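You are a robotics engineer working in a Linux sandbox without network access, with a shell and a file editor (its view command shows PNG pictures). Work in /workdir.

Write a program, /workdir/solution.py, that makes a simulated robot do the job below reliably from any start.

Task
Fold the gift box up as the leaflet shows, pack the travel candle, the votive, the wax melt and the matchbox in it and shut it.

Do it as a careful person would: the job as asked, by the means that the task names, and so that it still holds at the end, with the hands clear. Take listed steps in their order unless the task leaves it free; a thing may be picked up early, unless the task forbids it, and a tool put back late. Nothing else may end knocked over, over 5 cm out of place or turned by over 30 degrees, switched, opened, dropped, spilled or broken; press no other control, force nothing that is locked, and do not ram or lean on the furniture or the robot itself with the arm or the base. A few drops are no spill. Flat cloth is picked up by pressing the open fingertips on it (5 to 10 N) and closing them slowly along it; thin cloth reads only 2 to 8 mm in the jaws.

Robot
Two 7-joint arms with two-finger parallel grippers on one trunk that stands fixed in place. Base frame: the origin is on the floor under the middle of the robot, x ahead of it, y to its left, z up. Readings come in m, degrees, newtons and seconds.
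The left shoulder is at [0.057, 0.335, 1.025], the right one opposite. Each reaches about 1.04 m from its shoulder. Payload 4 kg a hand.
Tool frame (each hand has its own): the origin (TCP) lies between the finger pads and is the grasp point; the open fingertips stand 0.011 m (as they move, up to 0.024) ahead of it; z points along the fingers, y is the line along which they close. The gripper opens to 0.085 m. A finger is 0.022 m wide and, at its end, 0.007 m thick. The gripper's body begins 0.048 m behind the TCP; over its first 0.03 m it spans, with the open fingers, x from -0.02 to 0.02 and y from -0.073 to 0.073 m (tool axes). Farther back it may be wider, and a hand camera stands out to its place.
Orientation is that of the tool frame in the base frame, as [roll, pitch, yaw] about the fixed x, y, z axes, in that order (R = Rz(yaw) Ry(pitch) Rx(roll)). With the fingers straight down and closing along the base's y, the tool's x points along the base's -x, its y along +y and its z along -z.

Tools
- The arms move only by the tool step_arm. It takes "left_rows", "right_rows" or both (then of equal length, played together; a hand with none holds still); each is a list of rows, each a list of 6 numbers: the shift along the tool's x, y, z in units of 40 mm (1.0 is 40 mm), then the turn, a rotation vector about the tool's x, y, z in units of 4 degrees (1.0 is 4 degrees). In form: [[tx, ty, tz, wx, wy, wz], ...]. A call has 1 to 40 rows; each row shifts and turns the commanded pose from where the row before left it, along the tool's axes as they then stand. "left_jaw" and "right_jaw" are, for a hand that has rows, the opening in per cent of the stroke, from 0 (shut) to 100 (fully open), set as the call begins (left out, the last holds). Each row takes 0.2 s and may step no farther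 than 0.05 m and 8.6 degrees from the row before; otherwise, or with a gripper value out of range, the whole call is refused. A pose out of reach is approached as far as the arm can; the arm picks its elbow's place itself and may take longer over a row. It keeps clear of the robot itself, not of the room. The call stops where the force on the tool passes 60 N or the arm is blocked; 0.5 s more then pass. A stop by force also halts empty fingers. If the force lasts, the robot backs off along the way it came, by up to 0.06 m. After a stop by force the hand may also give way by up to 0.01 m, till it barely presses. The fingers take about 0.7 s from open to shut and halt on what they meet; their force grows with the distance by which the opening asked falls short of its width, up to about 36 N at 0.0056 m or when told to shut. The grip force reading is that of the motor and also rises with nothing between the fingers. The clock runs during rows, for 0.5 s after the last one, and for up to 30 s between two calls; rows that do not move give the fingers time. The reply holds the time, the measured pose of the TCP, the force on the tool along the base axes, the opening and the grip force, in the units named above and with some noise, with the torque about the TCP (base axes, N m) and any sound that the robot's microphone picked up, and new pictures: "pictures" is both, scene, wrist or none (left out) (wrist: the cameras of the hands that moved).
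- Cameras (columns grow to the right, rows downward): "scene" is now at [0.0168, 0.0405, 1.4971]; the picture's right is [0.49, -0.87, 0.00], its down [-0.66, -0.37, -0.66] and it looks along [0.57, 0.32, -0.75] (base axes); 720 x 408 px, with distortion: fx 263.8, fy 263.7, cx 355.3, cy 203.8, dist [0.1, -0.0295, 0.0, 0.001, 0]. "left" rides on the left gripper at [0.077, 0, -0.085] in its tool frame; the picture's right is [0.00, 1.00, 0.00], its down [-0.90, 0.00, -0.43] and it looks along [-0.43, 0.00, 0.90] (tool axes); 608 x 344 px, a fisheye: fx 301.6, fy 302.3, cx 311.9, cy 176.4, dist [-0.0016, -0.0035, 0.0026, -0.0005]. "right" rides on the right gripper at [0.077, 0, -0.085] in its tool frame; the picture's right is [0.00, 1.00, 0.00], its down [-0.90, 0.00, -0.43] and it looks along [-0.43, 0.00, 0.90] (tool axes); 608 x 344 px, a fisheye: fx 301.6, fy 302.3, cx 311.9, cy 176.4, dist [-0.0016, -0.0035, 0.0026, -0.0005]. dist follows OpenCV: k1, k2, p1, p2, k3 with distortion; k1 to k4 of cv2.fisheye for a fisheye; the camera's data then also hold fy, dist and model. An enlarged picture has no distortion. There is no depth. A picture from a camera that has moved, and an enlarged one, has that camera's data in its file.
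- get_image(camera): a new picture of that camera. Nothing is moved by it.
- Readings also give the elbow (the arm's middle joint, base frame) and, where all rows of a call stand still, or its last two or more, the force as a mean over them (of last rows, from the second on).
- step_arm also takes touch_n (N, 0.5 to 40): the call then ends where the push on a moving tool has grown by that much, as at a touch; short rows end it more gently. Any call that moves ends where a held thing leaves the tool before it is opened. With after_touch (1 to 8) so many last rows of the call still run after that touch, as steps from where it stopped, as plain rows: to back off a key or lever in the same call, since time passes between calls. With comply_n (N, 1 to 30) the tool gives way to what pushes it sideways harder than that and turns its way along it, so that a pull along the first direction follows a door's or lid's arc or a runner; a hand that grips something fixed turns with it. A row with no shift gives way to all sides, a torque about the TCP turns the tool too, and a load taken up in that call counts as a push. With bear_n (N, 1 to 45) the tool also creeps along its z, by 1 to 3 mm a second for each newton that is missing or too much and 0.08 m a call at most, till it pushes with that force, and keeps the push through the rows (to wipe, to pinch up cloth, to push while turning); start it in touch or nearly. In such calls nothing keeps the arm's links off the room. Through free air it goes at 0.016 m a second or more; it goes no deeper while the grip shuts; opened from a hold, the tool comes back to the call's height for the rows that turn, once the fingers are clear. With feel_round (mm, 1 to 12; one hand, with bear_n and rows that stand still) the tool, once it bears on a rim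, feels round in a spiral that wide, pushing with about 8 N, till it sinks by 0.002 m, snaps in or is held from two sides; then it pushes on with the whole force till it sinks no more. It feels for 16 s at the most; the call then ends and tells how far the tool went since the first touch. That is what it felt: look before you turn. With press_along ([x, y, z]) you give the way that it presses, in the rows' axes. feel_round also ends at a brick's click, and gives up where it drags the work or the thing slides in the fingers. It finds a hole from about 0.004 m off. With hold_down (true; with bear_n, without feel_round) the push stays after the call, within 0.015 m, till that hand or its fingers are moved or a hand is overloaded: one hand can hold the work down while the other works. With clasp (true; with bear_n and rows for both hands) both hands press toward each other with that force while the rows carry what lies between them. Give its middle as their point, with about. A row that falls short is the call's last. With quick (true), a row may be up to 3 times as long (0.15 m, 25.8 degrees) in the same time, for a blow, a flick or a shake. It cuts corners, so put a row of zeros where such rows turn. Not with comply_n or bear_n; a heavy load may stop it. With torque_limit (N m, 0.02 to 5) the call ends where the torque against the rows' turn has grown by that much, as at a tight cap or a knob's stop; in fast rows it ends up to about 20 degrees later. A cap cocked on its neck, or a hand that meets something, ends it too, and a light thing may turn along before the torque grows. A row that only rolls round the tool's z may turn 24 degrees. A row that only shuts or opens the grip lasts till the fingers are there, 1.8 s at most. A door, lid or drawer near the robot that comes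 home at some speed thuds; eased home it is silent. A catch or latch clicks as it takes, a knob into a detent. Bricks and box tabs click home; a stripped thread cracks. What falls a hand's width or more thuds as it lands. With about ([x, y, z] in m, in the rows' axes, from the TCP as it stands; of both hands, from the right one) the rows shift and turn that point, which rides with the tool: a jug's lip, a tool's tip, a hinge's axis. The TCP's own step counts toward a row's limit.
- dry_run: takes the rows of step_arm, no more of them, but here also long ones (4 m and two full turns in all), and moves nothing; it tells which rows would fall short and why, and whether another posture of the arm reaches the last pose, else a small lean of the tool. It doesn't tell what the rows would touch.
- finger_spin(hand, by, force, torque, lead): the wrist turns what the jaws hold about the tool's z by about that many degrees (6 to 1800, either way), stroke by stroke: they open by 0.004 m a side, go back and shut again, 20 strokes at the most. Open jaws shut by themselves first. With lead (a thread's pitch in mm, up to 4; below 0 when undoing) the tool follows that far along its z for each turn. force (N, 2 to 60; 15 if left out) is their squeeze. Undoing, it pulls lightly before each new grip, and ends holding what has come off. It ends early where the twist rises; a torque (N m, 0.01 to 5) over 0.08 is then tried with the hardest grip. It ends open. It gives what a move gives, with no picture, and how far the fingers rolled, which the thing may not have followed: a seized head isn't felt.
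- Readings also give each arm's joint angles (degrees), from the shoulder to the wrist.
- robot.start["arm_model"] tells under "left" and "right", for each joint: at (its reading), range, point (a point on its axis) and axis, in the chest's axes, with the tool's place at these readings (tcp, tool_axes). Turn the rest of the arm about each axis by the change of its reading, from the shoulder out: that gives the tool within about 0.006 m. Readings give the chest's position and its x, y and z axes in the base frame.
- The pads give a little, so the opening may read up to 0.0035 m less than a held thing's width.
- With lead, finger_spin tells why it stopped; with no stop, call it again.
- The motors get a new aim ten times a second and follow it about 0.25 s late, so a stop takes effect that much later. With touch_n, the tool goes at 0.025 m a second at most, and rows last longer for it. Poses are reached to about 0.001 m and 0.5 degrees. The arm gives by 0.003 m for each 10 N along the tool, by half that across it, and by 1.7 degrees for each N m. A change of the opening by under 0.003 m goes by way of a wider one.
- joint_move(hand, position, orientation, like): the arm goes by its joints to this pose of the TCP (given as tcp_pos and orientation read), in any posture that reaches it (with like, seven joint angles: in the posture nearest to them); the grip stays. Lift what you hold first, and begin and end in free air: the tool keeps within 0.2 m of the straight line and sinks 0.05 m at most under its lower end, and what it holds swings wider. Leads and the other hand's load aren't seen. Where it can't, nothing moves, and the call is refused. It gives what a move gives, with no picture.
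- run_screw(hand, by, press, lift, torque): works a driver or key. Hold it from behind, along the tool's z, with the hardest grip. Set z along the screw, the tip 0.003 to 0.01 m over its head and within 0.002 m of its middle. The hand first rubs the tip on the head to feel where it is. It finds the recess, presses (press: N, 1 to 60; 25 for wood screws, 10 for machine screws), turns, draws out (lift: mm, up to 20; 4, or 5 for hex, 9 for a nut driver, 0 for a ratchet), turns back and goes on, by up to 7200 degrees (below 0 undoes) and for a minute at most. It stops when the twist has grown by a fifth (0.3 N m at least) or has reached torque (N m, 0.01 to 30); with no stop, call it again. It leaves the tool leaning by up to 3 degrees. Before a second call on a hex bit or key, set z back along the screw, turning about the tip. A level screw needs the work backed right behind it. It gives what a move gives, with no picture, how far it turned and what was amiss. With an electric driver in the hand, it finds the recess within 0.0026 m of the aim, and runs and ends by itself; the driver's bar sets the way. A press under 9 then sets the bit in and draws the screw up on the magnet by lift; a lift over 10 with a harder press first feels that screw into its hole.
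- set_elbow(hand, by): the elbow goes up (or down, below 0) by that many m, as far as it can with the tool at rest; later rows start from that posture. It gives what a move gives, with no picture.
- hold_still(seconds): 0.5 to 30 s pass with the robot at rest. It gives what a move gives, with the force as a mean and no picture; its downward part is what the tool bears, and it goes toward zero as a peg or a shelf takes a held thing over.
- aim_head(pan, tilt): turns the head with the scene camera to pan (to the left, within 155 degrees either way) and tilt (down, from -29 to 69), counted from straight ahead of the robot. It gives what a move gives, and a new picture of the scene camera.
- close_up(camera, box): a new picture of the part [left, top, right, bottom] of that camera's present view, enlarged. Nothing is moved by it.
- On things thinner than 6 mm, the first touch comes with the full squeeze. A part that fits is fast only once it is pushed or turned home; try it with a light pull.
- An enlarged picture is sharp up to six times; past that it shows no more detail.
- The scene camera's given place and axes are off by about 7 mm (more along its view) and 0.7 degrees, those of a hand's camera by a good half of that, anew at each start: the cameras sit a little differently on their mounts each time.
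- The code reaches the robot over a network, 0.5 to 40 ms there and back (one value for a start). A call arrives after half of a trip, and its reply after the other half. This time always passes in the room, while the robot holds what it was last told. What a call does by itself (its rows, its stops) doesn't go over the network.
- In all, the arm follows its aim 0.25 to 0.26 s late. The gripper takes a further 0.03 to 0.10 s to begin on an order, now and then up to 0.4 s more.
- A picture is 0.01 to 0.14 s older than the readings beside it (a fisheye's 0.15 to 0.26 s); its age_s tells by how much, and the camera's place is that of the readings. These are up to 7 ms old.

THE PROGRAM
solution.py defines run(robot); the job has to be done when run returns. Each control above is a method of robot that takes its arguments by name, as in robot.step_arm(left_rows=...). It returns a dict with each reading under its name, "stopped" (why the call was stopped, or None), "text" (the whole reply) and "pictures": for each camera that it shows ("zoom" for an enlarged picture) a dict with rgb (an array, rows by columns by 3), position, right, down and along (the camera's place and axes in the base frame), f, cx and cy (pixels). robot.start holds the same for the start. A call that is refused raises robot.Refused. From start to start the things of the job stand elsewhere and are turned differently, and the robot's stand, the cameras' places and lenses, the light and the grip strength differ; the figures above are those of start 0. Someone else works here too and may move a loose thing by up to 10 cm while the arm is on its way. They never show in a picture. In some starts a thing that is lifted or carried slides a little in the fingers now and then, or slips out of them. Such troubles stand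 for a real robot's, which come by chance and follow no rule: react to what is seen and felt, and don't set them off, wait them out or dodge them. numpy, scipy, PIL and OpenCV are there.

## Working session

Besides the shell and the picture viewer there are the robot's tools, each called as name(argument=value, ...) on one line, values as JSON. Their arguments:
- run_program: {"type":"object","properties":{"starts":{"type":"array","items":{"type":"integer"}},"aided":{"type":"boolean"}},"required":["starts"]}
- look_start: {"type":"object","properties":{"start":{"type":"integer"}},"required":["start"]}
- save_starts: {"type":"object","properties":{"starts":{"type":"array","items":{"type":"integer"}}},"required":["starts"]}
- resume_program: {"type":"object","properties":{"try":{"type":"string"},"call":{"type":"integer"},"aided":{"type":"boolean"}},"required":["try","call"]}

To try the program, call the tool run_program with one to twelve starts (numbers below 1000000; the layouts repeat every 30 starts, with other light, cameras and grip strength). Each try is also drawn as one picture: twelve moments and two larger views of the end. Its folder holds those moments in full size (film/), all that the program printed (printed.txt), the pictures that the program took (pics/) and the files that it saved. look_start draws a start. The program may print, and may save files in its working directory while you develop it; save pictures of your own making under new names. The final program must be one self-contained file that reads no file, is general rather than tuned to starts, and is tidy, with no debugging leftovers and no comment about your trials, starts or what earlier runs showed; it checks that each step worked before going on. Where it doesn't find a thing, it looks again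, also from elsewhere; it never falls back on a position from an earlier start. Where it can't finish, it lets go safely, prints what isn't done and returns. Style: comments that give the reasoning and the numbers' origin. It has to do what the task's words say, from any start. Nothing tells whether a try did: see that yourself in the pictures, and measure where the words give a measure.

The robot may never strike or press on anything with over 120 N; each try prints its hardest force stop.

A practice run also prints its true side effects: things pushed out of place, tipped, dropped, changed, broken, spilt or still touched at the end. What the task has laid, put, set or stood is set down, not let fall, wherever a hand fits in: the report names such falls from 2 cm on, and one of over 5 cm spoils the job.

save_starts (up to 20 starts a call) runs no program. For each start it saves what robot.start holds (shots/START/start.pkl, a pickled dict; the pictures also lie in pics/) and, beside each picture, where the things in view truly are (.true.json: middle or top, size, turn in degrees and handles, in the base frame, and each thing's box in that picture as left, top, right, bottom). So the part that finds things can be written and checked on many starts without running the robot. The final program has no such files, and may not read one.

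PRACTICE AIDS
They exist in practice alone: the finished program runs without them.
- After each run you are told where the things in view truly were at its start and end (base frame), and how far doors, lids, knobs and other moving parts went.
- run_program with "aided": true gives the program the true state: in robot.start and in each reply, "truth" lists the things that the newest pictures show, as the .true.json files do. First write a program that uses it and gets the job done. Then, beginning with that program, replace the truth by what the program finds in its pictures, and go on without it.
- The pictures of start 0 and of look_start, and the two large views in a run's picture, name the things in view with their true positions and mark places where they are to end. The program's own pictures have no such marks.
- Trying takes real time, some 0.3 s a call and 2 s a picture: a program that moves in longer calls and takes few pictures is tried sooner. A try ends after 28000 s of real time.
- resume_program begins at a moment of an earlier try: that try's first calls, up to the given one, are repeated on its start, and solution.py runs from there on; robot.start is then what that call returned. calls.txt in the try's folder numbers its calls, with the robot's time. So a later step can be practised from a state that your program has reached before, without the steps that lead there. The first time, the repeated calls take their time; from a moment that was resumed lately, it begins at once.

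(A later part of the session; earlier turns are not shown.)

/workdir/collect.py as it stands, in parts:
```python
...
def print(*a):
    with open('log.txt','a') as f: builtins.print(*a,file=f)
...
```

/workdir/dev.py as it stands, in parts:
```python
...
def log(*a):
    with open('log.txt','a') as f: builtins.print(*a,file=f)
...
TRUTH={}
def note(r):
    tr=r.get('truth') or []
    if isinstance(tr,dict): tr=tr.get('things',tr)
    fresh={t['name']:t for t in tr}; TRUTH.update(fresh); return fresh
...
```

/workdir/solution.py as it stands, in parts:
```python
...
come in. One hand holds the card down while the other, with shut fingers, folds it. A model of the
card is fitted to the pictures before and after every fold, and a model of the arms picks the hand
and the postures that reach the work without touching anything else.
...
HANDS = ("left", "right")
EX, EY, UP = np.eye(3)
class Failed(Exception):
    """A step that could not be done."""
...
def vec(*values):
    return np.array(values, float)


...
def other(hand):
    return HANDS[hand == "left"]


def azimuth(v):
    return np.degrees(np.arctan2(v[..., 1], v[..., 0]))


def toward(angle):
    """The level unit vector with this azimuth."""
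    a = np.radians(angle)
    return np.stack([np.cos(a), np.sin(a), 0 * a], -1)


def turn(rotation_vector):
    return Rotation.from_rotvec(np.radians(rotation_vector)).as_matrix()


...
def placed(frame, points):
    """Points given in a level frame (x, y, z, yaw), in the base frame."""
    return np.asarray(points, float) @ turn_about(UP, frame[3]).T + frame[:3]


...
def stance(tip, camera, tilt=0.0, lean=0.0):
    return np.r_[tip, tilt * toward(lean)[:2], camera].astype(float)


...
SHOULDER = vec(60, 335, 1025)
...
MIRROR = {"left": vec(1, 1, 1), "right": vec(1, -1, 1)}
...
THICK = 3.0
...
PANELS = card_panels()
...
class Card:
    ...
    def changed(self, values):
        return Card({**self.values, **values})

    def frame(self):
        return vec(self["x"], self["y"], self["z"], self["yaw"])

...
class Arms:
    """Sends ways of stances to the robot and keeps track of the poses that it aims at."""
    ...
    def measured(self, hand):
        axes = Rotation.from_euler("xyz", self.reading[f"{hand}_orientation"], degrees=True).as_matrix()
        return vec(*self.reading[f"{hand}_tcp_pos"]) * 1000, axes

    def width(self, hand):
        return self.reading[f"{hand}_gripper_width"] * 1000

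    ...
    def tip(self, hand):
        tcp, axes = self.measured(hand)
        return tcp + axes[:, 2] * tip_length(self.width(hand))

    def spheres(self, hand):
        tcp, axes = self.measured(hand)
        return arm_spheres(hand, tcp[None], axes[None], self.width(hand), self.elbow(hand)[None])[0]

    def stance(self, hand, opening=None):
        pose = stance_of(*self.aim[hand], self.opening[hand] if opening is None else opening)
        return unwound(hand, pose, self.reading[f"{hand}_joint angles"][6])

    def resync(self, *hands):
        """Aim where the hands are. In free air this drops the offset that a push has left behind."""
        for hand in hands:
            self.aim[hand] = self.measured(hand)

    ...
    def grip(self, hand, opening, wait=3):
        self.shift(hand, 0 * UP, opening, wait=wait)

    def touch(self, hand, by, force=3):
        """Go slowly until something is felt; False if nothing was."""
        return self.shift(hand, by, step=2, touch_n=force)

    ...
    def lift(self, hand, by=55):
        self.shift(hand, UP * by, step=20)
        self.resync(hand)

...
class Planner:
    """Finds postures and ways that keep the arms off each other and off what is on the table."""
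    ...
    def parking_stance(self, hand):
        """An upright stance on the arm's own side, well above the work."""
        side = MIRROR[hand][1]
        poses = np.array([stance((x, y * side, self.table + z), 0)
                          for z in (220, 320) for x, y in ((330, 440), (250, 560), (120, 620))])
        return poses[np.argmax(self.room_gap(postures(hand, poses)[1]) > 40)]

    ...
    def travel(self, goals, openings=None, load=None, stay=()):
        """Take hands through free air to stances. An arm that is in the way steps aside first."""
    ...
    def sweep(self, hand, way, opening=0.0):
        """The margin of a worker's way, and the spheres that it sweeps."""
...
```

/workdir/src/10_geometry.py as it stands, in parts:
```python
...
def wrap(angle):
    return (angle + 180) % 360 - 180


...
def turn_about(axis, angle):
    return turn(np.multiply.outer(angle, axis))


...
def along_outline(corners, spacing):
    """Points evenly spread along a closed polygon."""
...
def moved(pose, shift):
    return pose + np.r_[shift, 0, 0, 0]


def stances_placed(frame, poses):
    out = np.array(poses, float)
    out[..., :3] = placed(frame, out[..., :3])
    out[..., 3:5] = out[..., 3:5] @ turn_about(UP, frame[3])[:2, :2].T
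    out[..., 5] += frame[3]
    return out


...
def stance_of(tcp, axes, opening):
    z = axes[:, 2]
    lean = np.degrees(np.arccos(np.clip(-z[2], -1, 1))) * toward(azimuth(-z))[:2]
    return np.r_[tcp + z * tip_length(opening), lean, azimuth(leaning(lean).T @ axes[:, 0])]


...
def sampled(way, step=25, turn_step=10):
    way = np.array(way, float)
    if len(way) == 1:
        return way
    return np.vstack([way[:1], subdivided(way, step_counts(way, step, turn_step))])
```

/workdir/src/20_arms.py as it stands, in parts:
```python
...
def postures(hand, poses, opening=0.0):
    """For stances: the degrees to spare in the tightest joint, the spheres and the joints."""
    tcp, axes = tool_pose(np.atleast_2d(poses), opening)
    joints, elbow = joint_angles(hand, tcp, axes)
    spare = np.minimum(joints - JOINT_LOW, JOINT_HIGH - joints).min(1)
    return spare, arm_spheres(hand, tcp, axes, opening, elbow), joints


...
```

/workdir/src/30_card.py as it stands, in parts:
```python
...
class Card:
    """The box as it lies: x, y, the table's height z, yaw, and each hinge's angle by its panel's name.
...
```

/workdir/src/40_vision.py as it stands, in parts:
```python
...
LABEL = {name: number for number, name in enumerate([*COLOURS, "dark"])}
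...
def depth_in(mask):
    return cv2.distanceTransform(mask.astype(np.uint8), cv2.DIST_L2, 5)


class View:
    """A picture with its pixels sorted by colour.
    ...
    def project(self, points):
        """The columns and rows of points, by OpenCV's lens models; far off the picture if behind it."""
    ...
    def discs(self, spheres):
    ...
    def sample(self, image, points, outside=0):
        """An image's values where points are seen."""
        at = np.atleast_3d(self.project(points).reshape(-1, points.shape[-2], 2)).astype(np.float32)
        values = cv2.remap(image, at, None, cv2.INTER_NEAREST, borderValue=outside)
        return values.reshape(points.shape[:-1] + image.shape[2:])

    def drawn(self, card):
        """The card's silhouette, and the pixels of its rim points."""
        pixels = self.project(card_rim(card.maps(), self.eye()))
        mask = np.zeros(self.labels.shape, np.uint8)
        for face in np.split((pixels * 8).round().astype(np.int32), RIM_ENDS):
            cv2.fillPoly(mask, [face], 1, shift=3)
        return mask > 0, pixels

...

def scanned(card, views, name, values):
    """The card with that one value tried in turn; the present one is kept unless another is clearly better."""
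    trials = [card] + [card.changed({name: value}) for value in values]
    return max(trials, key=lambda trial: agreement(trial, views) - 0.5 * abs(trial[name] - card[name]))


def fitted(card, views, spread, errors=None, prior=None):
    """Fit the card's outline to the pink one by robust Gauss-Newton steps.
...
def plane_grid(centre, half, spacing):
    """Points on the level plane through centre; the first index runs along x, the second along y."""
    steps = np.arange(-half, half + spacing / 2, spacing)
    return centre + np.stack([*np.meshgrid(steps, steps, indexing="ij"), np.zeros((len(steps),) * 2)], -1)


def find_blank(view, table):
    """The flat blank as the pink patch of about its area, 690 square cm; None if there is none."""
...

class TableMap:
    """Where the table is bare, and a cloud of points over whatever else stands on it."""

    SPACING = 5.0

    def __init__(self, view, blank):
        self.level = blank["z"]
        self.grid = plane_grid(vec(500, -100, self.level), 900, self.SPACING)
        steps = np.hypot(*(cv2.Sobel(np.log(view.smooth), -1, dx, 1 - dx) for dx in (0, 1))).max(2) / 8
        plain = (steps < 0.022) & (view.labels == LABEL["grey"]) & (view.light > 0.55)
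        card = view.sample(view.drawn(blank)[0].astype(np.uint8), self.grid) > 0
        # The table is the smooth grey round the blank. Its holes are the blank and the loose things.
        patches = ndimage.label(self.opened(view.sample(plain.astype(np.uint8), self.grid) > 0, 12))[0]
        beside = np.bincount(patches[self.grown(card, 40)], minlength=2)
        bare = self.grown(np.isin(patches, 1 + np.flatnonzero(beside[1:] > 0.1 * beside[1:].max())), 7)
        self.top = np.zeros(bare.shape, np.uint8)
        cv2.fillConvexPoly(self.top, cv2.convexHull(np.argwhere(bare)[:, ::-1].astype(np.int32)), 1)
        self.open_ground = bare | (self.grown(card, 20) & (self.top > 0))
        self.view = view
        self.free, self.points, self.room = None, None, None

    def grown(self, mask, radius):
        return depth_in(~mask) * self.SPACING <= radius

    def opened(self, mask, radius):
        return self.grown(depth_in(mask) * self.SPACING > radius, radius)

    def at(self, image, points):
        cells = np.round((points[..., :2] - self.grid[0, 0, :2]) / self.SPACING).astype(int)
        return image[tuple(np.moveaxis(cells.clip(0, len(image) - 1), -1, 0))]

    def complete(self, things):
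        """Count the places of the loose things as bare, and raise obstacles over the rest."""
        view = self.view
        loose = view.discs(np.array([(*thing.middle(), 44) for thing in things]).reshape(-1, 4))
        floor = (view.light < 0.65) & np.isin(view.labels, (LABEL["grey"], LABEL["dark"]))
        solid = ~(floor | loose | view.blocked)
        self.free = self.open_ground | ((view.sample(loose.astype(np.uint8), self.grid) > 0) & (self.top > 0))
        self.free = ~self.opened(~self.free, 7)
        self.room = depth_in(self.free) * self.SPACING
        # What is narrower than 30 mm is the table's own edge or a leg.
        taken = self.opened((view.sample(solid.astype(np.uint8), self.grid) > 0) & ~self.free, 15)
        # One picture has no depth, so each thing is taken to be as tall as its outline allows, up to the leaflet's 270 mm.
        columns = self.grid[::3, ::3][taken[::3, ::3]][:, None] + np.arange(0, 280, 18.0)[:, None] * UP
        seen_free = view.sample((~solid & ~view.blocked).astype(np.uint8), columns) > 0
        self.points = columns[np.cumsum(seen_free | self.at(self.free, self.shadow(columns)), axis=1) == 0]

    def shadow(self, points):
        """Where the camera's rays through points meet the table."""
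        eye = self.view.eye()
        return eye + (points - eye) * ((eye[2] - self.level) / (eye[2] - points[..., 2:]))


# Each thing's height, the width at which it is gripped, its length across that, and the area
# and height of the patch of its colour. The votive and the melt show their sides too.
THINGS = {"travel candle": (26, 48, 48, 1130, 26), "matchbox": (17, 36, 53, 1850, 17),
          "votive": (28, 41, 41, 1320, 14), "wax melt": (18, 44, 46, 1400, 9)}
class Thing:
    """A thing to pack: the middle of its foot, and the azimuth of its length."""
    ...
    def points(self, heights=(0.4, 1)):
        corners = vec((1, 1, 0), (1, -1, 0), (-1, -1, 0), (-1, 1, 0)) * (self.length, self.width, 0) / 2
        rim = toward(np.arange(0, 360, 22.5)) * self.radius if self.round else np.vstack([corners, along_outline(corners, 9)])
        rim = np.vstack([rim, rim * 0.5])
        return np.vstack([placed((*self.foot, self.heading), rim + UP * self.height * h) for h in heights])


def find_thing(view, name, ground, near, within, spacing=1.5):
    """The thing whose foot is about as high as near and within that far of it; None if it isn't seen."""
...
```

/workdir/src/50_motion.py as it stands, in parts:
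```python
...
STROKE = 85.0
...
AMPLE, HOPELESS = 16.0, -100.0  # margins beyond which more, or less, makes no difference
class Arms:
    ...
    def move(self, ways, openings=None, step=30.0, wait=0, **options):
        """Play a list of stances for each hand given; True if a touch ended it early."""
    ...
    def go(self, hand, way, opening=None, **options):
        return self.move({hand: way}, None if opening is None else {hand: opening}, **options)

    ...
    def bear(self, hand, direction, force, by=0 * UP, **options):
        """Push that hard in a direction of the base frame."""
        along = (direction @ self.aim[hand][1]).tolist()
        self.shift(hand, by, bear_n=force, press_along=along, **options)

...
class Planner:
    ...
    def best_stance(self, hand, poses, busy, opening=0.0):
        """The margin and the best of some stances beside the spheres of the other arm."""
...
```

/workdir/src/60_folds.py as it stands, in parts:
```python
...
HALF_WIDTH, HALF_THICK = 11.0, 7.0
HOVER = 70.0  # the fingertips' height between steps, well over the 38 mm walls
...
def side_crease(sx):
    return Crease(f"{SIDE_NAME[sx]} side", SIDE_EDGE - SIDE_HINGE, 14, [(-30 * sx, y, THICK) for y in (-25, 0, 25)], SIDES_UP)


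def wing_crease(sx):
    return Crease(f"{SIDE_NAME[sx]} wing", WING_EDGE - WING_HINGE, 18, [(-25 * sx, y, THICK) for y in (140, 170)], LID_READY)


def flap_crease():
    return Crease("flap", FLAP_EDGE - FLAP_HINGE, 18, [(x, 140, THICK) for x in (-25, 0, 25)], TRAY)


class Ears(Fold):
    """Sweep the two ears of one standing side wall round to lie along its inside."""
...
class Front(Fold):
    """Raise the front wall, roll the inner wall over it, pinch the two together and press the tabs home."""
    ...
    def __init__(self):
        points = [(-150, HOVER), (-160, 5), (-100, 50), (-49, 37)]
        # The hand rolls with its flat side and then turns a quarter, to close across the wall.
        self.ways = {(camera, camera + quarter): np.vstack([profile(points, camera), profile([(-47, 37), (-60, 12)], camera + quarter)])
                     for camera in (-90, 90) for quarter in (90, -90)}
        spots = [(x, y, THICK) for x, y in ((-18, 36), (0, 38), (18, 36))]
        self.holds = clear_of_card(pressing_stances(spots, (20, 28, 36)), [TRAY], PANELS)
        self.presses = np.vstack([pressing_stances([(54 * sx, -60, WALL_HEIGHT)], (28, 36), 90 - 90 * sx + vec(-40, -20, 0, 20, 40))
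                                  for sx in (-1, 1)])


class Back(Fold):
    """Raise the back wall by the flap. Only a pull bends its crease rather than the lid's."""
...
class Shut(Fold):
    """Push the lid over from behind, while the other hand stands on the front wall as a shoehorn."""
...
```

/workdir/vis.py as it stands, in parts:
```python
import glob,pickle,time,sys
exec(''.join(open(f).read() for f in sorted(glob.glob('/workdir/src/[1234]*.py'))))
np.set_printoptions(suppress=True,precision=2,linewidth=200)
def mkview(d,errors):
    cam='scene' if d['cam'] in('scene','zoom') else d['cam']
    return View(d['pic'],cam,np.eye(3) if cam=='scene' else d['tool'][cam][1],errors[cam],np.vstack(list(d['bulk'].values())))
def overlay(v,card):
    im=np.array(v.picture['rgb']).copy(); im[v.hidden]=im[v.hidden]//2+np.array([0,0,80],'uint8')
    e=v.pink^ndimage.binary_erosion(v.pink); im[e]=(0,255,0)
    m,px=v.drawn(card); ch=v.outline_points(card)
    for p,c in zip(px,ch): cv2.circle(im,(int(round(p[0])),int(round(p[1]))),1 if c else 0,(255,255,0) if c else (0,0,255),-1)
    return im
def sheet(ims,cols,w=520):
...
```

View /workdir/pics/m.png

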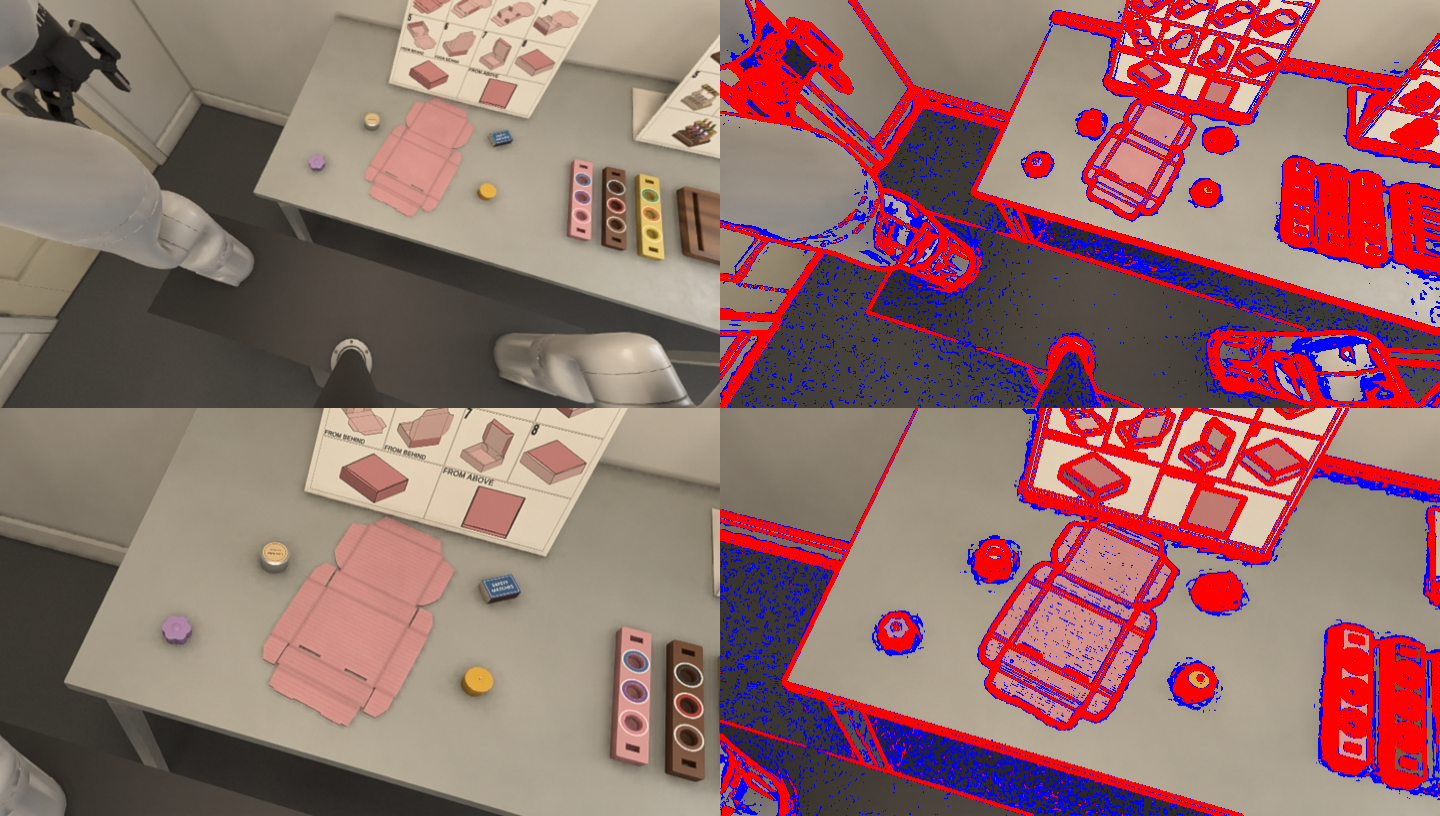

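```bash
cd /workdir; python3 - <<'E'
p='src/40_vision.py'; s=open(p).read()
a=s.index("class TableMap:"); b=s.index("# Each thing's height")
s=s[:a]+'''class TableMap:
    """Where the table is bare, and a cloud of points over whatever else stands on it."""

    SPACING = 5.0

    def __init__(self, view, blank):
        self.view, self.level = view, blank["z"]
        self.grid = plane_grid(vec(500, -100, self.level), 900, self.SPACING)
        # The table is the smooth grey round the blank. Even against the grey wall its edge is a step
        # of over 2 per cent a pixel. Its holes are the blank and the loose things.
        steps = np.hypot(*(cv2.Sobel(np.log(view.smooth), -1, dx, 1 - dx) for dx in (0, 1))).max(2) / 8
        plain = (steps < 0.014) & (view.labels == LABEL["grey"]) & (view.light > 0.55) & ~view.blocked
        patches = view.sample(ndimage.label(ndimage.binary_opening(plain, iterations=2))[0].astype(np.float32), self.grid).astype(int)
        self.card = self.flat(view.drawn(blank)[0])
        beside = np.bincount(patches[self.grown(self.card, 40)], minlength=2)[1:]
        bare = self.grown(np.isin(patches, 1 + np.flatnonzero(beside > 0.1 * beside.max())), 7)
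        hull = np.zeros(bare.shape, np.uint8)
        self.top = cv2.fillConvexPoly(hull, cv2.convexHull(np.argwhere(bare)[:, ::-1].astype(np.int32)), 1) > 0
        self.open_ground = bare | (self.grown(self.card, 20) & self.top)
        self.room, self.points = None, None

    def flat(self, mask):
        return self.view.sample(mask.astype(np.uint8), self.grid) > 0

    def grown(self, mask, radius):
        return depth_in(~mask) * self.SPACING <= radius

    def opened(self, mask, radius):
        return self.grown(depth_in(mask) * self.SPACING > radius, radius)

    def at(self, image, points):
        cells = np.round((points[..., :2] - self.grid[0, 0, :2]) / self.SPACING).astype(int)
        return image[tuple(np.moveaxis(cells.clip(0, len(image) - 1), -1, 0))]

    def complete(self, things):
        """Count the places of the loose things as bare, and raise obstacles over the rest."""
        view = self.view
        loose = self.flat(view.discs(np.array([(*thing.middle(), 48) for thing in things])))
        free = ~self.opened(~(self.open_ground | (loose & self.top)), 9)
        self.room = depth_in(free) * self.SPACING
        floor = self.flat((view.light < 0.65) & np.isin(view.labels, (LABEL["grey"], LABEL["dark"]))) & ~self.top
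        clear = free | floor | loose | self.grown(self.card, 10)
        # What is narrower than 30 mm is the table's own edge or a leg; what is nearer than 230 mm, the robot.
        taken = self.opened(self.flat(~view.blocked) & ~clear, 15) & (self.grid[..., 0] > 230)
        # One picture has no depth, so each thing is taken to be as tall as its outline allows, up to the leaflet's 270 mm.
        columns = self.grid[::3, ::3][taken[::3, ::3]][:, None] + np.arange(0, 280, 18.0)[:, None] * UP
        eye = view.eye()
        behind = eye + (columns - eye) * ((eye[2] - self.level) / (eye[2] - columns[..., 2:]))
        self.points = columns[np.cumsum(self.at(clear, behind), axis=1) == 0]


'''+s[b:]
open(p,'w').write(s)
E
cat > src/70_sight.py <<'E'
# ---------------------------------------------------------------------------------------------
# Keeping track of the table, the box and the things
# ---------------------------------------------------------------------------------------------

USUAL_TABLE = 740.0  # only the first guess at its height; pictures and a touch correct it
TALLEST = 320.0  # until the table is mapped, the hands stay this high over it
# Stances that take the arms out of the scene camera's sight, tried in turn.
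OUT_OF_SIGHT = [{"left": (360, 600), "right": (150, -730)}, {"left": (150, 730), "right": (360, -600)}]
ANGLE_RANGE = {"base": range(-30, 1, 3), "back": range(0, 100, 6), "lid": range(-6, 100, 6)}


class Scene:
    """What the robot knows of the room, and the looking that keeps it up to date."""

    def __init__(self, robot, arms):
        self.robot, self.arms = robot, arms
        self.errors = {camera: np.zeros(8) for camera in (*HANDS, "scene")}
        self.card = self.ground = self.wide = None
        self.things, self.packed = {}, {}

    def view(self, camera, picture=None):
        if picture is None:
            picture = self.robot.get_image(camera=camera)["pictures"][camera]
        mount = np.eye(3) if camera == "scene" else self.arms.measured(camera)[1]
        blockers = [self.arms.spheres(hand) for hand in HANDS]
        return View(picture, camera, mount, self.errors[camera], np.vstack(blockers))

    def close_up(self, centre, half):
        """The scene camera's view of that many mm to either side of a point."""
        rows, columns = self.wide.labels.shape
        wide = min(self.wide.picture["f"] * half / np.linalg.norm(centre - self.wide.eye()) * 1.15, columns / 2)
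        size = vec(wide, min(0.6 * wide, rows / 2))
        middle = self.wide.project(centre).clip(size, vec(columns, rows) - size)
        box = np.r_[middle - size, middle + size].round().astype(int).tolist()
        return self.view("scene", self.robot.close_up(camera="scene", box=box)["pictures"]["zoom"])

    def planner(self, card=None, without=None):
        """A planner that avoids the fixed things, the loose ones but one, and the card if given."""
        things = [thing.points() for name, thing in {**self.things, **self.packed}.items() if name != without]
        return Planner(self.arms, self.card["z"], np.vstack([self.ground.points, *things] + [card.points()] * bool(card)))

    def survey(self):
        """Find the blank, the four things and the room that the table leaves."""
        pan, tilt = self.robot.start["head pan, tilt"]
        high = Planner(self.arms, USUAL_TABLE + TALLEST - 100, np.zeros((1, 3)))
        for parks, aside in zip(OUT_OF_SIGHT * 3, (0, 0, 35, -35, 70, -70)):
            high.travel({hand: stance((x, y, USUAL_TABLE + TALLEST), np.sign(y) * 90) for hand, (x, y) in parks.items()})
            if aside:
                self.robot.aim_head(pan=pan + aside, tilt=min(tilt, 50))
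            self.wide = self.view("scene")
            self.card = find_blank(self.wide, USUAL_TABLE)
            if self.card is None:
                continue
            self.ground = TableMap(self.wide, self.card)
            self.things = {}
            if self.search_things(THINGS):
                self.ground.complete(self.things.values())
                return
        raise Failed("could not find the blank" if self.card is None else
                     "could not find the " + ", ".join(name for name in THINGS if name not in self.things))

    def search_things(self, names):
        """Look for things in close-ups all round the box; True if all were found."""
        middle, missing = self.card.points().mean(0) * (1, 1, 0) + UP * self.card["z"], list(names)
        for shift, half in [(0 * UP, 480)] + [(toward(angle) * 300, 330) for angle in range(0, 360, 60)]:
            view = self.close_up(middle + shift, half)
            for name in list(missing):
                thing = find_thing(view, name, self.ground, middle + shift, half + 70, 2.0)
                if thing:
                    self.things[name] = thing
                    missing.remove(name)
            if not missing:
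                return True
        return False

    def notice_moved_things(self, view):
        """Someone else may move a thing by up to 100 mm."""
        for name, known in self.things.items():
            thing = find_thing(view, name, self.ground, known.foot, 130, 2.0)
            if thing and np.linalg.norm(thing.foot - known.foot) > 20:
                self.things[name] = thing

    def calibrate(self, hands):
        """Fit the cameras' mounts and the arms' offsets to views of the flat blank from three sides."""
        views = []
        for hand in hands:
            heading = azimuth(self.card.frame()[:3] - SHOULDER * MIRROR[hand])
            for side, height in ((90, 200), (-90, 170), (0, 130)):
                middle = placed(self.card.frame(), (0, 40, height))
                poses = np.array([stance(middle - toward(heading) * back, heading + side) for back in range(30, 330, 30)])
                planner = self.planner()
                margins = [planner.sweep(hand, [pose])[0] for pose in poses]
                planner.travel({hand: poses[np.argmax(np.minimum(margins, 6))]}, {hand: 0})
                self.arms.grip(hand, 0, wait=2)
                views.append(self.view(hand))
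            self.card = self.refound(views[-1:])
            self.feel_height(hand, first=hand == hands[0])
            self.planner().travel({hand: self.planner().parking_stance(hand)})
        views.append(self.close_up(placed(self.card.frame(), (0, 50, 0)), 300))
        self.card = self.refound(views[-1:])
        # A view from before someone moved the blank would spoil the fit.
        views = [view for view in views if np.linalg.norm((self.refound([view]).frame() - self.card.frame())[:2]) < 35]
        self.card, share, _ = fitted(self.card, views, dict(x=20, y=20, yaw=5), self.errors)
        for hand in hands:
            self.arms.offset[hand][:2] = self.errors[hand][6:]
        self.arms.resync(*hands)
        return share > 0.8 and len(views) == 3 * len(hands) + 1

    def feel_height(self, hand, first):
        """The first hand's touch gives the table's height, the second one's its own offset."""
        arms, planner = self.arms, self.planner()
        spots = [placed(self.card.frame(), (x, y, 30)) for x in (-30, 0, 30) for y in (-30, 20, 150)]
        poses = np.array([stance(spot, arms.stance(hand)[5]) for spot in spots if self.ground.at(self.ground.room, spot) > 15])
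        planner.travel({hand: planner.best_stance(hand, poses, arms.spheres(other(hand)))[1]})
        if not arms.touch(hand, -UP * 55):
            raise Failed("felt no table under the blank")
        felt = arms.tip(hand)[2] - THICK
        if first:
            self.card = self.card.changed({"z": felt})
        else:
            arms.offset[hand][2] += self.card["z"] - felt
            arms.resync(hand)
        arms.lift(hand)

    def refound(self, views):
        """The card, which may have been moved by a hand's width."""
        card, share, _ = fitted(self.card, views, dict(x=15, y=15, yaw=5))
        if share > 0.75:
            return card
        trial = self.card
        for reach, step in ((120, 15), (60, 8), (24, 4)):
            for name, scale in (("x", 1), ("y", 1), ("yaw", 0.4)):
                trial = scanned(trial, views, name, trial[name] + np.arange(-reach, reach + 1, step) * scale, 0)
        trial, trial_share, _ = fitted(trial, views, dict(x=15, y=15, yaw=8))
        return trial if trial_share > share + 0.15 else card

    def look(self, cameras, changed=()):
        """Fit the card to new pictures. The panels named may have turned by any angle."""
        middle = self.card.points().mean(0)
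        views = [self.close_up(middle, 330) if camera == "scene" else self.view(camera) for camera in cameras]
        card, share = self.refitted(self.card, views, changed)
        if share < 0.6:
            if "scene" not in cameras:
                views.append(self.close_up(middle, 330))
            card, share = max((card, share), self.refitted(self.refound(views), views, changed), key=lambda fit: fit[1])
        self.card = card
        for view in views:
            if view.camera == "scene":
                self.notice_moved_things(view)
        return share

    @staticmethod
    def refitted(card, views, changed):
        for name in changed:
            card = scanned(card, views, name, ANGLE_RANGE.get(name, range(0, 125, 8)))
        # Panels that stand free can give by a few degrees; flat ones lie on the table.
        spread = {name: 10 if name in changed else 3 for name in PANELS if name in changed or abs(card[name]) > 2}
        return fitted(card, views, dict(spread, x=6, y=6, yaw=3))[:2]
E
python3 - <<'E'
p='/workdir/src/40_vision.py'; s=open(p).read()
s=s.replace('''def scanned(card, views, name, values):''','''def scanned(card, views, name, values, reluctance=0.5):''').replace("- 0.5 * abs(trial[name]","- reluctance * abs(trial[name]")
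open(p,'w').write(s)
E
cat >> dev.py <<'E'

VIEWS=[]
def spy(robot):
    """log truth from every reply"""
    class R:
        def __getattr__(s,n):
            f=getattr(robot,n)
            if not callable(f) or n=='Refused': return f
            def call(**k):
                r=f(**k); s.n+=1; s.fresh=note(r) or s.fresh; s.time=r.get('time',s.time); return r
            return call
    r=R(); r.n=0; r.fresh=note(robot.start); r.time=robot.start['time']; return r
_view=Scene.view
def view(self,camera,picture=None):
    v=_view(self,camera,picture); P=dict(v.picture); P['rgb']=cv2.imencode('.png',np.asarray(P['rgb']))[1]
    VIEWS.append(dict(n=self.robot.n,cam=camera,pic=P,mount=v.mount,error=v.error.copy(),bulk=np.vstack([self.arms.spheres(h) for h in HANDS]),truth=dict(TRUTH),fresh=list(self.robot.fresh),card=self.card and dict(self.card.values)))
    return v
Scene.view=view
def save(): pickle.dump(VIEWS,open('views.pkl','wb'))
E
cat > e4.py <<'E'
def run(robot):
    robot=spy(robot); sc=Scene(robot,Arms(robot))
    try:
        sc.survey(); log(sc.card.frame(),{n:(t.foot-vec(*TRUTH[n]['centre'])*1000)[:2] for n,t in sc.things.items()},robot.time,len(VIEWS))
    except Failed as e: log('FAILED',e)
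    save()
E
cat src/*.py dev.py e4.py > solution.py; python3 -c "import solution"; python3 t3.py 2>&1 | tail -30 | cut -c1-200; python3 - <<'E'
import json
for s in range(30):
    T=json.load(open(f'/workdir/shots/{s}/pics/000_scene.true.json'))['things']
    b=[t for t in T if t['name']=='gift box']
    print(s,b and (b[0]['centre'][:2],b[0]['yaw']),end=' | ')
E
```

```text
0 [603.2   74.42 740.   302.02] 0.954855195911414 {'scene': array([ 6.59, -2.34, -3.38,  0.01, -0.02, -0.39,  0.  , -0.  ]), 'left': array([ 0.72,  1.49, -2.  , -0.01, -0.04,  0.15, -0.09,  1.41]), 'r
  travel candle sce [0.9 1.5] zoo [ 0.9 -1.3] cal [-1.  -0.8] cal None cal [-0.8  0.2] tra [-1.3 -0.2] cal None cal [-0.3 -0.1] cal [-0.9  0.8] 
  matchbox sce [-3.3  0.5] -11zoo [-2.5  0.4] 2cal [-1.7  0.4] cal None cal [-2.3  0.3] cal None cal None cal None 
  votive sce None zoo [-1.5  2.3] cal None cal None cal None cal [-1.6  1.3] cal [-0.9  0.8] cal None 
  wax melt sce [ 1.8 -0.3] zoo [ 1.3 -1.7] cal None cal [-0.5  0.1] cal [0.4 0.3] wax [-0.1 -1.9] cal None cal None cal None 
49861 0.6602528095245361
Traceback (most recent call last):
  File "/workdir/t3.py", line 26, in <module>
    g.complete(things); print(len(g.points),time.time()-t); ims.append(cv2.resize(top(g,things,card),None,fx=2,fy=2,interpolation=0))
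                                                                                  ~~~^^^^^^^^^^^^^^^
  File "/workdir/t3.py", line 6, in top
    im[g.free]=im[g.free]*np.array([.7,1,.7]); H=np.zeros(im.shape[:2])
                  ^^^^^^
AttributeError: 'TableMap' object has no attribute 'free'
0 ([0.604, 0.075], -58.0) | 1 ([0.456, -0.012], -96.0) | 2 ([0.598, -0.002], -43.0) | 3 ([0.428, -0.037], -131.0) | 4 ([0.598, -0.028], -53.0) | 5 ([0.408, -0.076], -73.0) | 6 ([0.545, 0.231], 154.0) | 7 ([0.468, -0.328], -123.0) | 8 ([0.602, 0.063], -62.0) | 9 ([0.622, 0.015], 149.0) | 10 ([0.659, -0.017], -8.0) | 11 ([0.418, -0.035], -117.0) | 12 ([0.518, -0.535], 82.0) | 13 ([0.61, 0.173], -41.0) | 14 ([0.588, -0.02], -30.0) | 15 ([0.452, -0.317], 89.0) | 16 ([0.456, -0.417], 96.0) | 17 ([0.409, 0.017], -69.0) | 18 ([0.624, 0.099], -28.0) | 19 ([0.644, 0.057], 103.0) | 20 ([0.454, -0.021], -104.0) | 21 ([0.409, 0.006], -106.0) | 22 ([0.616, -0.135], -19.0) | 23 ([0.573, 0.002], -54.0) | 24 ([0.493, -0.399], 70.0) | 25 ([0.524, 0.028], -124.0) | 26 ([0.375, -0.012], -99.0) | 27 ([0.46, -0.287], -98.0) | 28 ([0.418, -0.055], -82.0) | 29 ([0.44, -0.395], -83.0) | 
```

```bash
cd /workdir; cat > src/80_handling.py <<'E'
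# ---------------------------------------------------------------------------------------------
# Handling the four things
# ---------------------------------------------------------------------------------------------

CARRY = 48.0  # a carried thing's foot clears the walls by 10 mm, and could fall less than 50
GRIP_HEIGHT = 5.0  # the fingertips' height over a gripped thing's foot
# Where each thing goes in the box, in this order. The fingers close across the box, where the walls and the
# neighbours leave each 12.6 mm finger 3 mm to let go. The front 13 mm stay free for the flap.
SLOTS = {"matchbox": (-34, 29.5), "travel candle": (28, 31.5), "wax melt": (29.5, -19), "votive": (-32, -21.5)}


class Handler:
    """Picks things up and sets them down."""

    def __init__(self, scene):
        self.scene, self.arms = scene, scene.arms

    @staticmethod
    def grasps(thing, tilts):
        """Stances that close on the thing's width. A lean across that brings far things within reach."""
        cameras = np.arange(0, 360, 15) if thing.round else thing.heading + vec(0, 180)
        poses = []
        for camera, tilt, side in itertools.product(cameras, tilts, (0, 180)):
            low = GRIP_HEIGHT + 0.6 * HALF_WIDTH * np.sin(np.radians(tilt))
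            past = toward(camera + side) * (low - 0.6 * thing.height) * np.tan(np.radians(tilt))
            poses.append(stance(thing.foot + past + UP * low, camera, tilt, camera + side))
        return np.array(poses)

    def best_grasp(self, thing, hands=HANDS, tilts=(0,)):
        """The margin, hand and stance of the best grasp; of two good ones, that of the nearer arm."""
        planner = self.scene.planner(self.scene.card.changed({"z": self.scene.card["z"] - 8}), without=thing.name)
        nobody = np.zeros((1, 4))
        found = [(*planner.best_stance(hand, self.grasps(thing, tilts), nobody, self.opening(thing)), hand) for hand in hands]
        margin, pose, hand = max(found, key=lambda f: min(f[0], 8) - np.linalg.norm(f[1][:3] - SHOULDER * MIRROR[f[2]]) / 100)
        return margin, hand, pose

    @staticmethod
    def opening(thing):
        return min(thing.width + 24, STROKE)

    def holds(self, hand, thing):
        return abs(self.arms.width(hand) - thing.width) < 8

    def pick(self, name, hand, tilts=(0,)):
        """Grip a thing and lift it. Returns it as gripped and the grasp, or None if it has to be planned anew."""
        scene, arms = self.scene, self.arms
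        for _ in range(3):
            thing = scene.things[name]
            margin, _, grasp = self.best_grasp(thing, [hand], tilts)
            if margin < -4:
                return None
            scene.planner(scene.card).travel({hand: moved(grasp, UP * 60)}, {hand: self.opening(thing)})
            arms.grip(hand, self.opening(thing), wait=1)
            seen = find_thing(scene.view(hand), name, scene.ground, thing.foot, 130, 1.0)
            if seen is None:
                self.find_again(name, hand)
                continue
            scene.things[name] = seen
            if np.linalg.norm(seen.foot - thing.foot) < 15 and (seen.round or abs(wrap(2 * (seen.heading - thing.heading))) < 30):
                break
        else:
            return None
        grasp = moved(grasp, seen.foot - thing.foot)
        if not seen.round:
            turned = wrap(2 * (seen.heading - thing.heading)) / 2
            grasp = stances_placed(vec(*seen.foot, turned), moved(grasp, -seen.foot))
        arms.go(hand, [moved(grasp, UP * 45), moved(grasp, UP * (seen.height + 2))], step=20)
        if arms.go(hand, grasp, step=4, touch_n=5) and arms.tip(hand)[2] > grasp[2] + 3:
            arms.lift(hand)
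            return None
        # Asking for 8 mm less than the width gives the full squeeze.
        arms.move({hand: stance_of(*arms.aim[hand], seen.width - 8)}, {hand: seen.width - 8}, wait=3)
        grasp = arms.stance(hand)
        arms.shift(hand, UP * CARRY, step=12)
        if self.holds(hand, seen):
            del scene.things[name]
            return seen, grasp
        self.find_again(name, hand)
        return None

    def find_again(self, name, hand):
        """Get the hand out of the way and look for a thing all over the table."""
        planner = self.scene.planner(self.scene.card)
        for hands in ([hand], HANDS):
            planner.travel({each: planner.parking_stance(each) for each in hands})
            if self.scene.search_things([name]):
                return
        raise Failed(f"lost sight of the {name}")

    def carry(self, hand, thing, grasp, foot, turned):
        """Carry the gripped thing to hang over a place, turned by that much; False if it slipped out."""
        goal = stances_placed(vec(*foot, turned), moved(grasp, -thing.foot))
        load = thing.points((0,)) - grasp[:3]
        self.scene.planner(self.scene.card).travel({hand: moved(goal, UP * (CARRY + thing.foot[2] - foot[2]))}, load={hand: load})
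        return self.holds(hand, thing)

    def set_down(self, hand, thing, grasp, foot, turned):
        """Lower the thing until it stands, and let go. Returns by how much it came to rest too high."""
        arms = self.arms
        goal = stances_placed(vec(*foot, turned), moved(grasp, -thing.foot))
        arms.go(hand, np.r_[goal[:2], arms.stance(hand)[2], goal[3:]])
        arms.go(hand, moved(goal, -UP * 6), step=4, touch_n=3)
        high = arms.stance(hand)[2] - goal[2]
        if high > 12 and self.holds(hand, thing):
            arms.lift(hand, CARRY - high)
            return high
        arms.move({hand: stance_of(*arms.aim[hand], thing.width + 5)}, {hand: thing.width + 5}, wait=3)
        arms.lift(hand, HOVER)
        return 0.0

    def set_aside(self, name, keep_clear):
        """Move a thing to a bare place, away from some points."""
        scene = self.scene
        for _ in range(4):
            thing = scene.things[name]
            _, hand, grasp = self.best_grasp(thing, tilts=(0, 15, 30, 42))
            if self.bare_place(thing, hand, grasp, keep_clear) is None:
                hand = other(hand)
            held = self.pick(name, hand, (0, 15, 30, 42))
            if held is None:
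                continue
            thing, grasp = held
            foot = self.bare_place(thing, hand, grasp, keep_clear)
            if foot is not None and not self.carry(hand, thing, grasp, foot, 0):
                self.find_again(name, hand)
                continue
            place = thing.foot if foot is None else foot
            self.set_down(hand, thing, grasp, place, 0)
            scene.things[name] = Thing(name, place, thing.heading)
            if foot is not None:
                return
        raise Failed(f"could not move the {name} aside")

    def bare_place(self, thing, hand, grasp, keep_clear):
        """The nearest place for a thing with room for the fingers, in easy reach; None if there is none."""
        places = bare_places(self.scene, keep_clear, [t.foot for t in self.scene.things.values() if t.name != thing.name])
        cost = np.linalg.norm(places - thing.foot, axis=1) + np.linalg.norm(places - keep_clear.mean(0), axis=1)
        planner = self.scene.planner(self.scene.card.changed({"z": self.scene.card["z"] - 8}), without=thing.name)
        for place in places[np.argsort(cost)][:150]:
            upright = stance(place + UP * GRIP_HEIGHT, grasp[5])
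            if all(planner.sweep(hand, [pose], self.opening(thing))[0] > 4 for pose in (moved(grasp, place - thing.foot), upright)):
                return place
        return None

    def pack(self, name):
        scene = self.scene
        for _ in range(5):
            thing = scene.things[name]
            margin, hand, _ = self.best_grasp(thing)
            if margin < 0:
                self.set_aside(name, scene.card.points())
                continue
            held = self.pick(name, hand)
            if held is None:
                continue
            thing, grasp = held
            for _ in range(3):
                frame = scene.card.frame()
                foot = placed(frame, (*SLOTS[name], THICK))
                poses = np.array([stance(foot + UP * GRIP_HEIGHT, frame[3] + side) for side in (90, -90)])
                camera = max(poses, key=lambda pose: min(postures(hand, pose)[0][0], 15) - abs(wrap(pose[5] - grasp[5])) / 90)[5]
                if not self.carry(hand, thing, grasp, foot, camera - grasp[5]):
                    break
                self.arms.grip(hand, self.arms.opening[hand], wait=1)
                scene.look([hand, "scene"])
                now = scene.card.frame()
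                if np.linalg.norm(now[:2] - frame[:2]) > 15:
                    continue
                foot = placed(now, (*SLOTS[name], THICK))
                if not self.holds(hand, thing):
                    break
                if not self.set_down(hand, thing, grasp, foot, camera + now[3] - frame[3] - grasp[5]):
                    scene.packed[name] = Thing(name, foot, now[3] + 90)
                    return
            else:
                raise Failed(f"the {name} does not go into the box")
            self.find_again(name, hand)
        raise Failed(f"could not pack the {name}")


def bare_places(scene, keep_clear, taken):
    """Places on the table for a thing: 38 mm from its edge, 62 from some points and 90 from other things."""
    ground = scene.ground
    places = ground.grid[::3, ::3][ground.room[::3, ::3] > 38] * (1, 1, 0) + UP * scene.card["z"]
    places = places[cKDTree(keep_clear[:, :2]).query(places[:, :2])[0] > 62]
    return places[(cdist(places, np.reshape(taken, (-1, 3))) > 90).all(1)]


# ---------------------------------------------------------------------------------------------
# Sliding the box to where both arms can work on it
# ---------------------------------------------------------------------------------------------

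FLAT_OUTLINE = np.vstack([along_outline(panel[3], 30) for panel in PANELS.values()])
PIVOT = vec(0, 25, THICK)  # on the base, near the blank's middle
LEAST_MARGIN, GOOD_MARGIN = -3.0, 8.0


def outlines(frames):
    """The flat blank's outline at each of some frames."""
    return FLAT_OUTLINE @ turn_about(UP, frames[:, 3]).transpose(0, 2, 1) + frames[:, None, :3]


class Stager:
    """Chooses the working place and slides the box there under two fingertips."""

    def __init__(self, scene, handler):
        self.scene, self.handler, self.arms = scene, handler, scene.arms
        low = scene.ground.points[scene.ground.points[:, 2] < scene.ground.level + 5]
        self.fixed = cKDTree(low[:, :2])

    def margin(self, frame, folds, needed):
        """The least margin of the folds at a frame; the count stops once it is under the needed one."""
        planner = Planner(self.arms, frame[2], self.scene.ground.points) if needed is None else self.bare
        least = AMPLE
        for fold in folds:
            least = min(least, fold.plan(planner, frame)[0])
            if least < needed:
                folds.insert(0, folds.pop(folds.index(fold)))  # it is likely to rule out the next frame too
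                break
        return least

    def candidates(self):
        """Frames with 22 mm of table round the blank for the fingertips, the likeliest first."""
        ground, here = self.scene.ground, self.scene.card.frame()
        frames = np.array([(x, y, here[2], yaw) for x in range(350, 680, 25) for y in range(-450, 451, 25) for yaw in range(0, 360, 15)], float)
        frames = np.vstack([here, frames[ground.at(ground.room, frames) > 90]])
        frames = frames[ground.at(ground.room, outlines(frames)).min(1) >= 22]
        # The arms do best with the blank midway between them, its lid pointing 15 degrees ahead of either side.
        middle = frames[:, :3] + toward(frames[:, 3] + 90) * 50
        askew = np.abs(np.abs(wrap(frames[:, 3] + 90)) - 75)
        cost = np.hypot(middle[:, 0] - 480, 0.7 * middle[:, 1]) + 2 * askew + 0.3 * np.abs(wrap(frames[:, 3] - here[3]))
        cost[(frames == here).all(1)] = 0
        return frames[np.argsort(cost)]

    def slides(self, goal):
        """Ways of frames from here to the goal that keep the blank off the fixed things."""
        here = self.scene.card.frame()
        start, end = (placed(frame, PIVOT) for frame in (here, goal))
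        turned = wrap(goal[3] - here[3])
        random = np.random.default_rng(0)
        for trial in range(40):
            aside = np.r_[random.normal(0, 45, 2), 0] * (trial > 2)
            shares = ((0, 1), (0, 0), (1, 1))[trial] if trial < 3 else np.sort(random.uniform(-0.2, 1.2, 2)).clip(0, 1)
            ends = [start + share * (end - start) + aside for share in shares]
            way = sampled([stance(start, 0), stance(ends[0], 0), stance(ends[1], turned), stance(end, turned)], 15, 5)
            yaws = here[3] + way[:, 5]
            edges = outlines(np.c_[way[:, :3] - turn_about(UP, yaws) @ PIVOT, yaws])
            gaps = self.fixed.query(edges[..., :2], distance_upper_bound=50)[0].min(1)
            gone = np.linalg.norm(way[:, :3] - start, axis=1)
            # The blank may start in touch with something, but must then draw away from it.
            if (gaps >= np.minimum(gaps[0] - 3 + 0.3 * gone, 18)).all() and self.scene.ground.at(self.scene.ground.room, way).min() > 50:
                yield way, edges.reshape(-1, 3)

    def in_the_way(self, swept, goal):
        """The things to move: those that the blank would meet, and those where the fingers have to work."""
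        working = outlines(goal[None])[0]
        return [name for name, thing in self.scene.things.items()
                if np.linalg.norm(swept - thing.foot, axis=1).min() < thing.radius + 16
                or np.linalg.norm(working - thing.foot, axis=1).min() < thing.radius + 30]

    def driver(self, way):
        """The margin, hand and stances that can slide the blank along a way."""
        options = [(hand, way + (0, 0, 0, 0, 0, self.scene.card["yaw"] + side)) for hand in HANDS for side in (0, 90, 180, 270)]
        return max(((self.bare.sweep(hand, poses[np.r_[:len(poses):4, -1]], STROKE)[0], hand, poses) for hand, poses in options),
                   key=lambda option: option[0] + min(postures(option[1], option[2][[0, -1]])[0].min(), 40) / 100)

    def plan(self, folds):
        """The goal, the slide there (None if the box can stay) and the points that it sweeps."""
        self.bare = Planner(self.arms, self.scene.card["z"], self.scene.ground.points)
        here, folds = self.scene.card.frame(), list(folds)[::-1]
        best, best_score, found = None, -np.inf, 0
        for goal in self.candidates()[:400]:
            margin = self.margin(goal, folds, max(LEAST_MARGIN, min(best_score, GOOD_MARGIN)))
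            if margin < LEAST_MARGIN or margin < min(best_score, GOOD_MARGIN):
                continue
            if (goal == here).all():
                if margin >= self.enough:
                    return goal, None, outlines(goal[None])[0]
                continue
            for way, swept in sorted(self.slides(goal), key=lambda slide: len(self.in_the_way(slide[1], goal)) + len(slide[0]) / 100)[:3]:
                reach, hand, poses = self.driver(way)
                moves = self.in_the_way(swept, goal)
                places = bare_places(self.scene, swept, [t.foot for name, t in self.scene.things.items() if name not in moves])
                if reach > 0 and len(places) >= 25 * len(moves):
                    score = min(margin, GOOD_MARGIN + 4) - len(moves)
                    found += 1
                    if score > best_score:
                        best, best_score = (goal, (hand, poses), swept), score
                    break
            if found >= 6 and best_score >= 2 or found >= 15:
                break
        if best is None:
            raise Failed("found no place where both arms can fold the box")
        return best

    def stage(self, folds):
        scene, arms = self.scene, self.arms
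        for attempt in range(5):
            self.enough = 4 if attempt == 0 else LEAST_MARGIN + 2
            goal, slide, swept = self.plan(folds)
            for name in self.in_the_way(swept, goal):
                self.handler.set_aside(name, np.vstack([swept, scene.card.points()]))
            if slide is None:
                return
            hand, poses = slide
            before = scene.card.frame()
            scene.planner(scene.card).travel({hand: moved(poses[0], UP * HOVER), other(hand): self.bare.parking_stance(other(hand))}, {hand: STROKE})
            scene.look([hand, "scene"])
            if np.linalg.norm(scene.card.frame()[:2] - before[:2]) > 20 or self.in_the_way(swept, goal):
                continue
            arms.go(hand, moved(poses[0], UP * 12))
            arms.touch(hand, -UP * 20)
            arms.bear(hand, -UP, 10, wait=3)
            arms.go(hand, poses + (0, 0, arms.stance(hand)[2] - poses[0, 2], 0, 0, 0), step=16, bear_n=10)
            arms.lift(hand, HOVER + 60)
            scene.card = scene.card.changed({"x": goal[0], "y": goal[1], "yaw": goal[3]})
            scene.look([hand, "scene"])
        raise Failed("could not slide the box to a working place")
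E
sed -i 's/        planner = Planner(self.arms, frame\[2\], self.scene.ground.points) if needed is None else self.bare\n//' src/80_handling.py; python3 - <<'E'
p='/workdir/src/80_handling.py'; s=open(p).read()
s=s.replace("        planner = Planner(self.arms, frame[2], self.scene.ground.points) if needed is None else self.bare\n","").replace("fold.plan(planner, frame)[0])","fold.plan(self.bare, frame)[0])")
open(p,'w').write(s)
E
cat > t7.py <<'E'
import glob,time,sys,pickle
exec(''.join(open(f).read() for f in sorted(glob.glob('/workdir/src/[1-8]*.py'))))
np.set_printoptions(suppress=True,precision=0,linewidth=250)
class A:
    def stance(s,h): return np.zeros(6)
folds=[side_crease(1),side_crease(-1),Ears(1),Ears(-1),Front(),Back(),flap_crease(),wing_crease(1),wing_crease(-1),Shut()]
def top(sc,goal,swept,moves):
    g=sc.ground; im=g.view.sample(np.array(g.view.picture['rgb']),g.grid).copy()
    im[g.room>0]=im[g.room>0]*np.array([.7,1,.7]); H=np.zeros(im.shape[:2])
    def C(p): return np.round((p[...,:2]-g.grid[0,0,:2])/5).astype(int)
    c=C(g.points); np.maximum.at(H,(c[:,0],c[:,1]),g.points[:,2]-730)
    H=cv2.dilate(H,np.ones((2,2))); im[H>0]=np.c_[H[H>0]*0+255,(280-H[H>0]).clip(0,255),H[H>0]*0]
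    if goal is not None:
        c=C(swept); im[c[:,0],c[:,1]]=(200,200,255)
        c=C(Card(dict(zip(('x','y','z','yaw'),goal))).points()); im[c[:,0],c[:,1]]=(0,0,255)
    for n,t in sc.things.items(): c=C(t.foot); cv2.circle(im,(int(c[1]),int(c[0])),6,(255,0,0) if n in moves else (0,0,0),1)
    return cv2.resize(im[110:290,30:320][::-1,::-1],None,fx=1.8,fy=1.8)
def one(wide,zooms):
    sc=Scene(None,A()); sc.wide=wide; sc.card=find_blank(wide,740); sc.ground=TableMap(wide,sc.card); mid=sc.card.points().mean(0); mid[2]=sc.card['z']
    for z in zooms:
        for n in THINGS:
            t=n not in sc.things and find_thing(z,n,sc.ground,mid,550,2.)
            if t: sc.things[n]=t
    sc.ground.complete(sc.things.values()); st=Stager(sc,None); st.enough=4; t=time.time(); goal=swept=None; moves=[]
    try:
        goal,slide,swept=st.plan(folds); moves=st.in_the_way(swept,goal)
        print(sc.card.frame(),'->',goal,slide and slide[0],len(moves),'of',len(sc.things),vec(*[f.plan(st.bare,goal)[0] for f in folds]),round(time.time()-t,1))
    except Failed as e: print(sc.card.frame(),e,len(st.candidates()),round(time.time()-t,1))
    return top(sc,goal,swept,moves)
def out(ims,cols=3):
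    while len(ims)%cols: ims.append(ims[0]*0)
    cv2.imwrite('/workdir/pics/m.png',np.vstack([np.hstack(ims[i:i+cols]) for i in range(0,len(ims),cols)])[...,::-1])
if __name__=='__main__':
  ims=[]
  for s in (0,9,20,34):
    D=pickle.load(open(f'runs/039_start{s}/data.pkl','rb'))
    V=[View(d['pic'],'scene',np.eye(3),np.zeros(8),np.vstack(list(d['bulk'].values()))) for d in D[3:5]]
    ims.append(one(V[0],V[1:]))
  out(ims,2)
E
sed -i 's/WALL_HEIGHT)\], (28, 36), 90/WALL_HEIGHT)], (35, 42), 90/' src/60_folds.py; python3 t7.py
```

```text
[595.  82. 745. 303.] -> [475. 175. 745. 210.] left 1 of 4 [16. 16.  8. 12.  8. 16. 16. 16. 16. 16.] 24.5
[623.  10. 747. 148.] -> [525. 200. 747. 165.] left 2 of 3 [10. 16. -2. 10.  8. 16. 16. 16. 16. -1.] 24.3
[452.  -9. 728. 257.] -> [450.  50. 728. 195.] right 2 of 4 [16. 12. 12. 16. 11. 16. 16. 16. 15. 16.] 41.8
[599. -31. 742. 307.] -> [475. 100. 742. 210.] right 1 of 4 [16. 14. 12. 12. 10. 16. 16. 16. 16. 16.] 34.4
```

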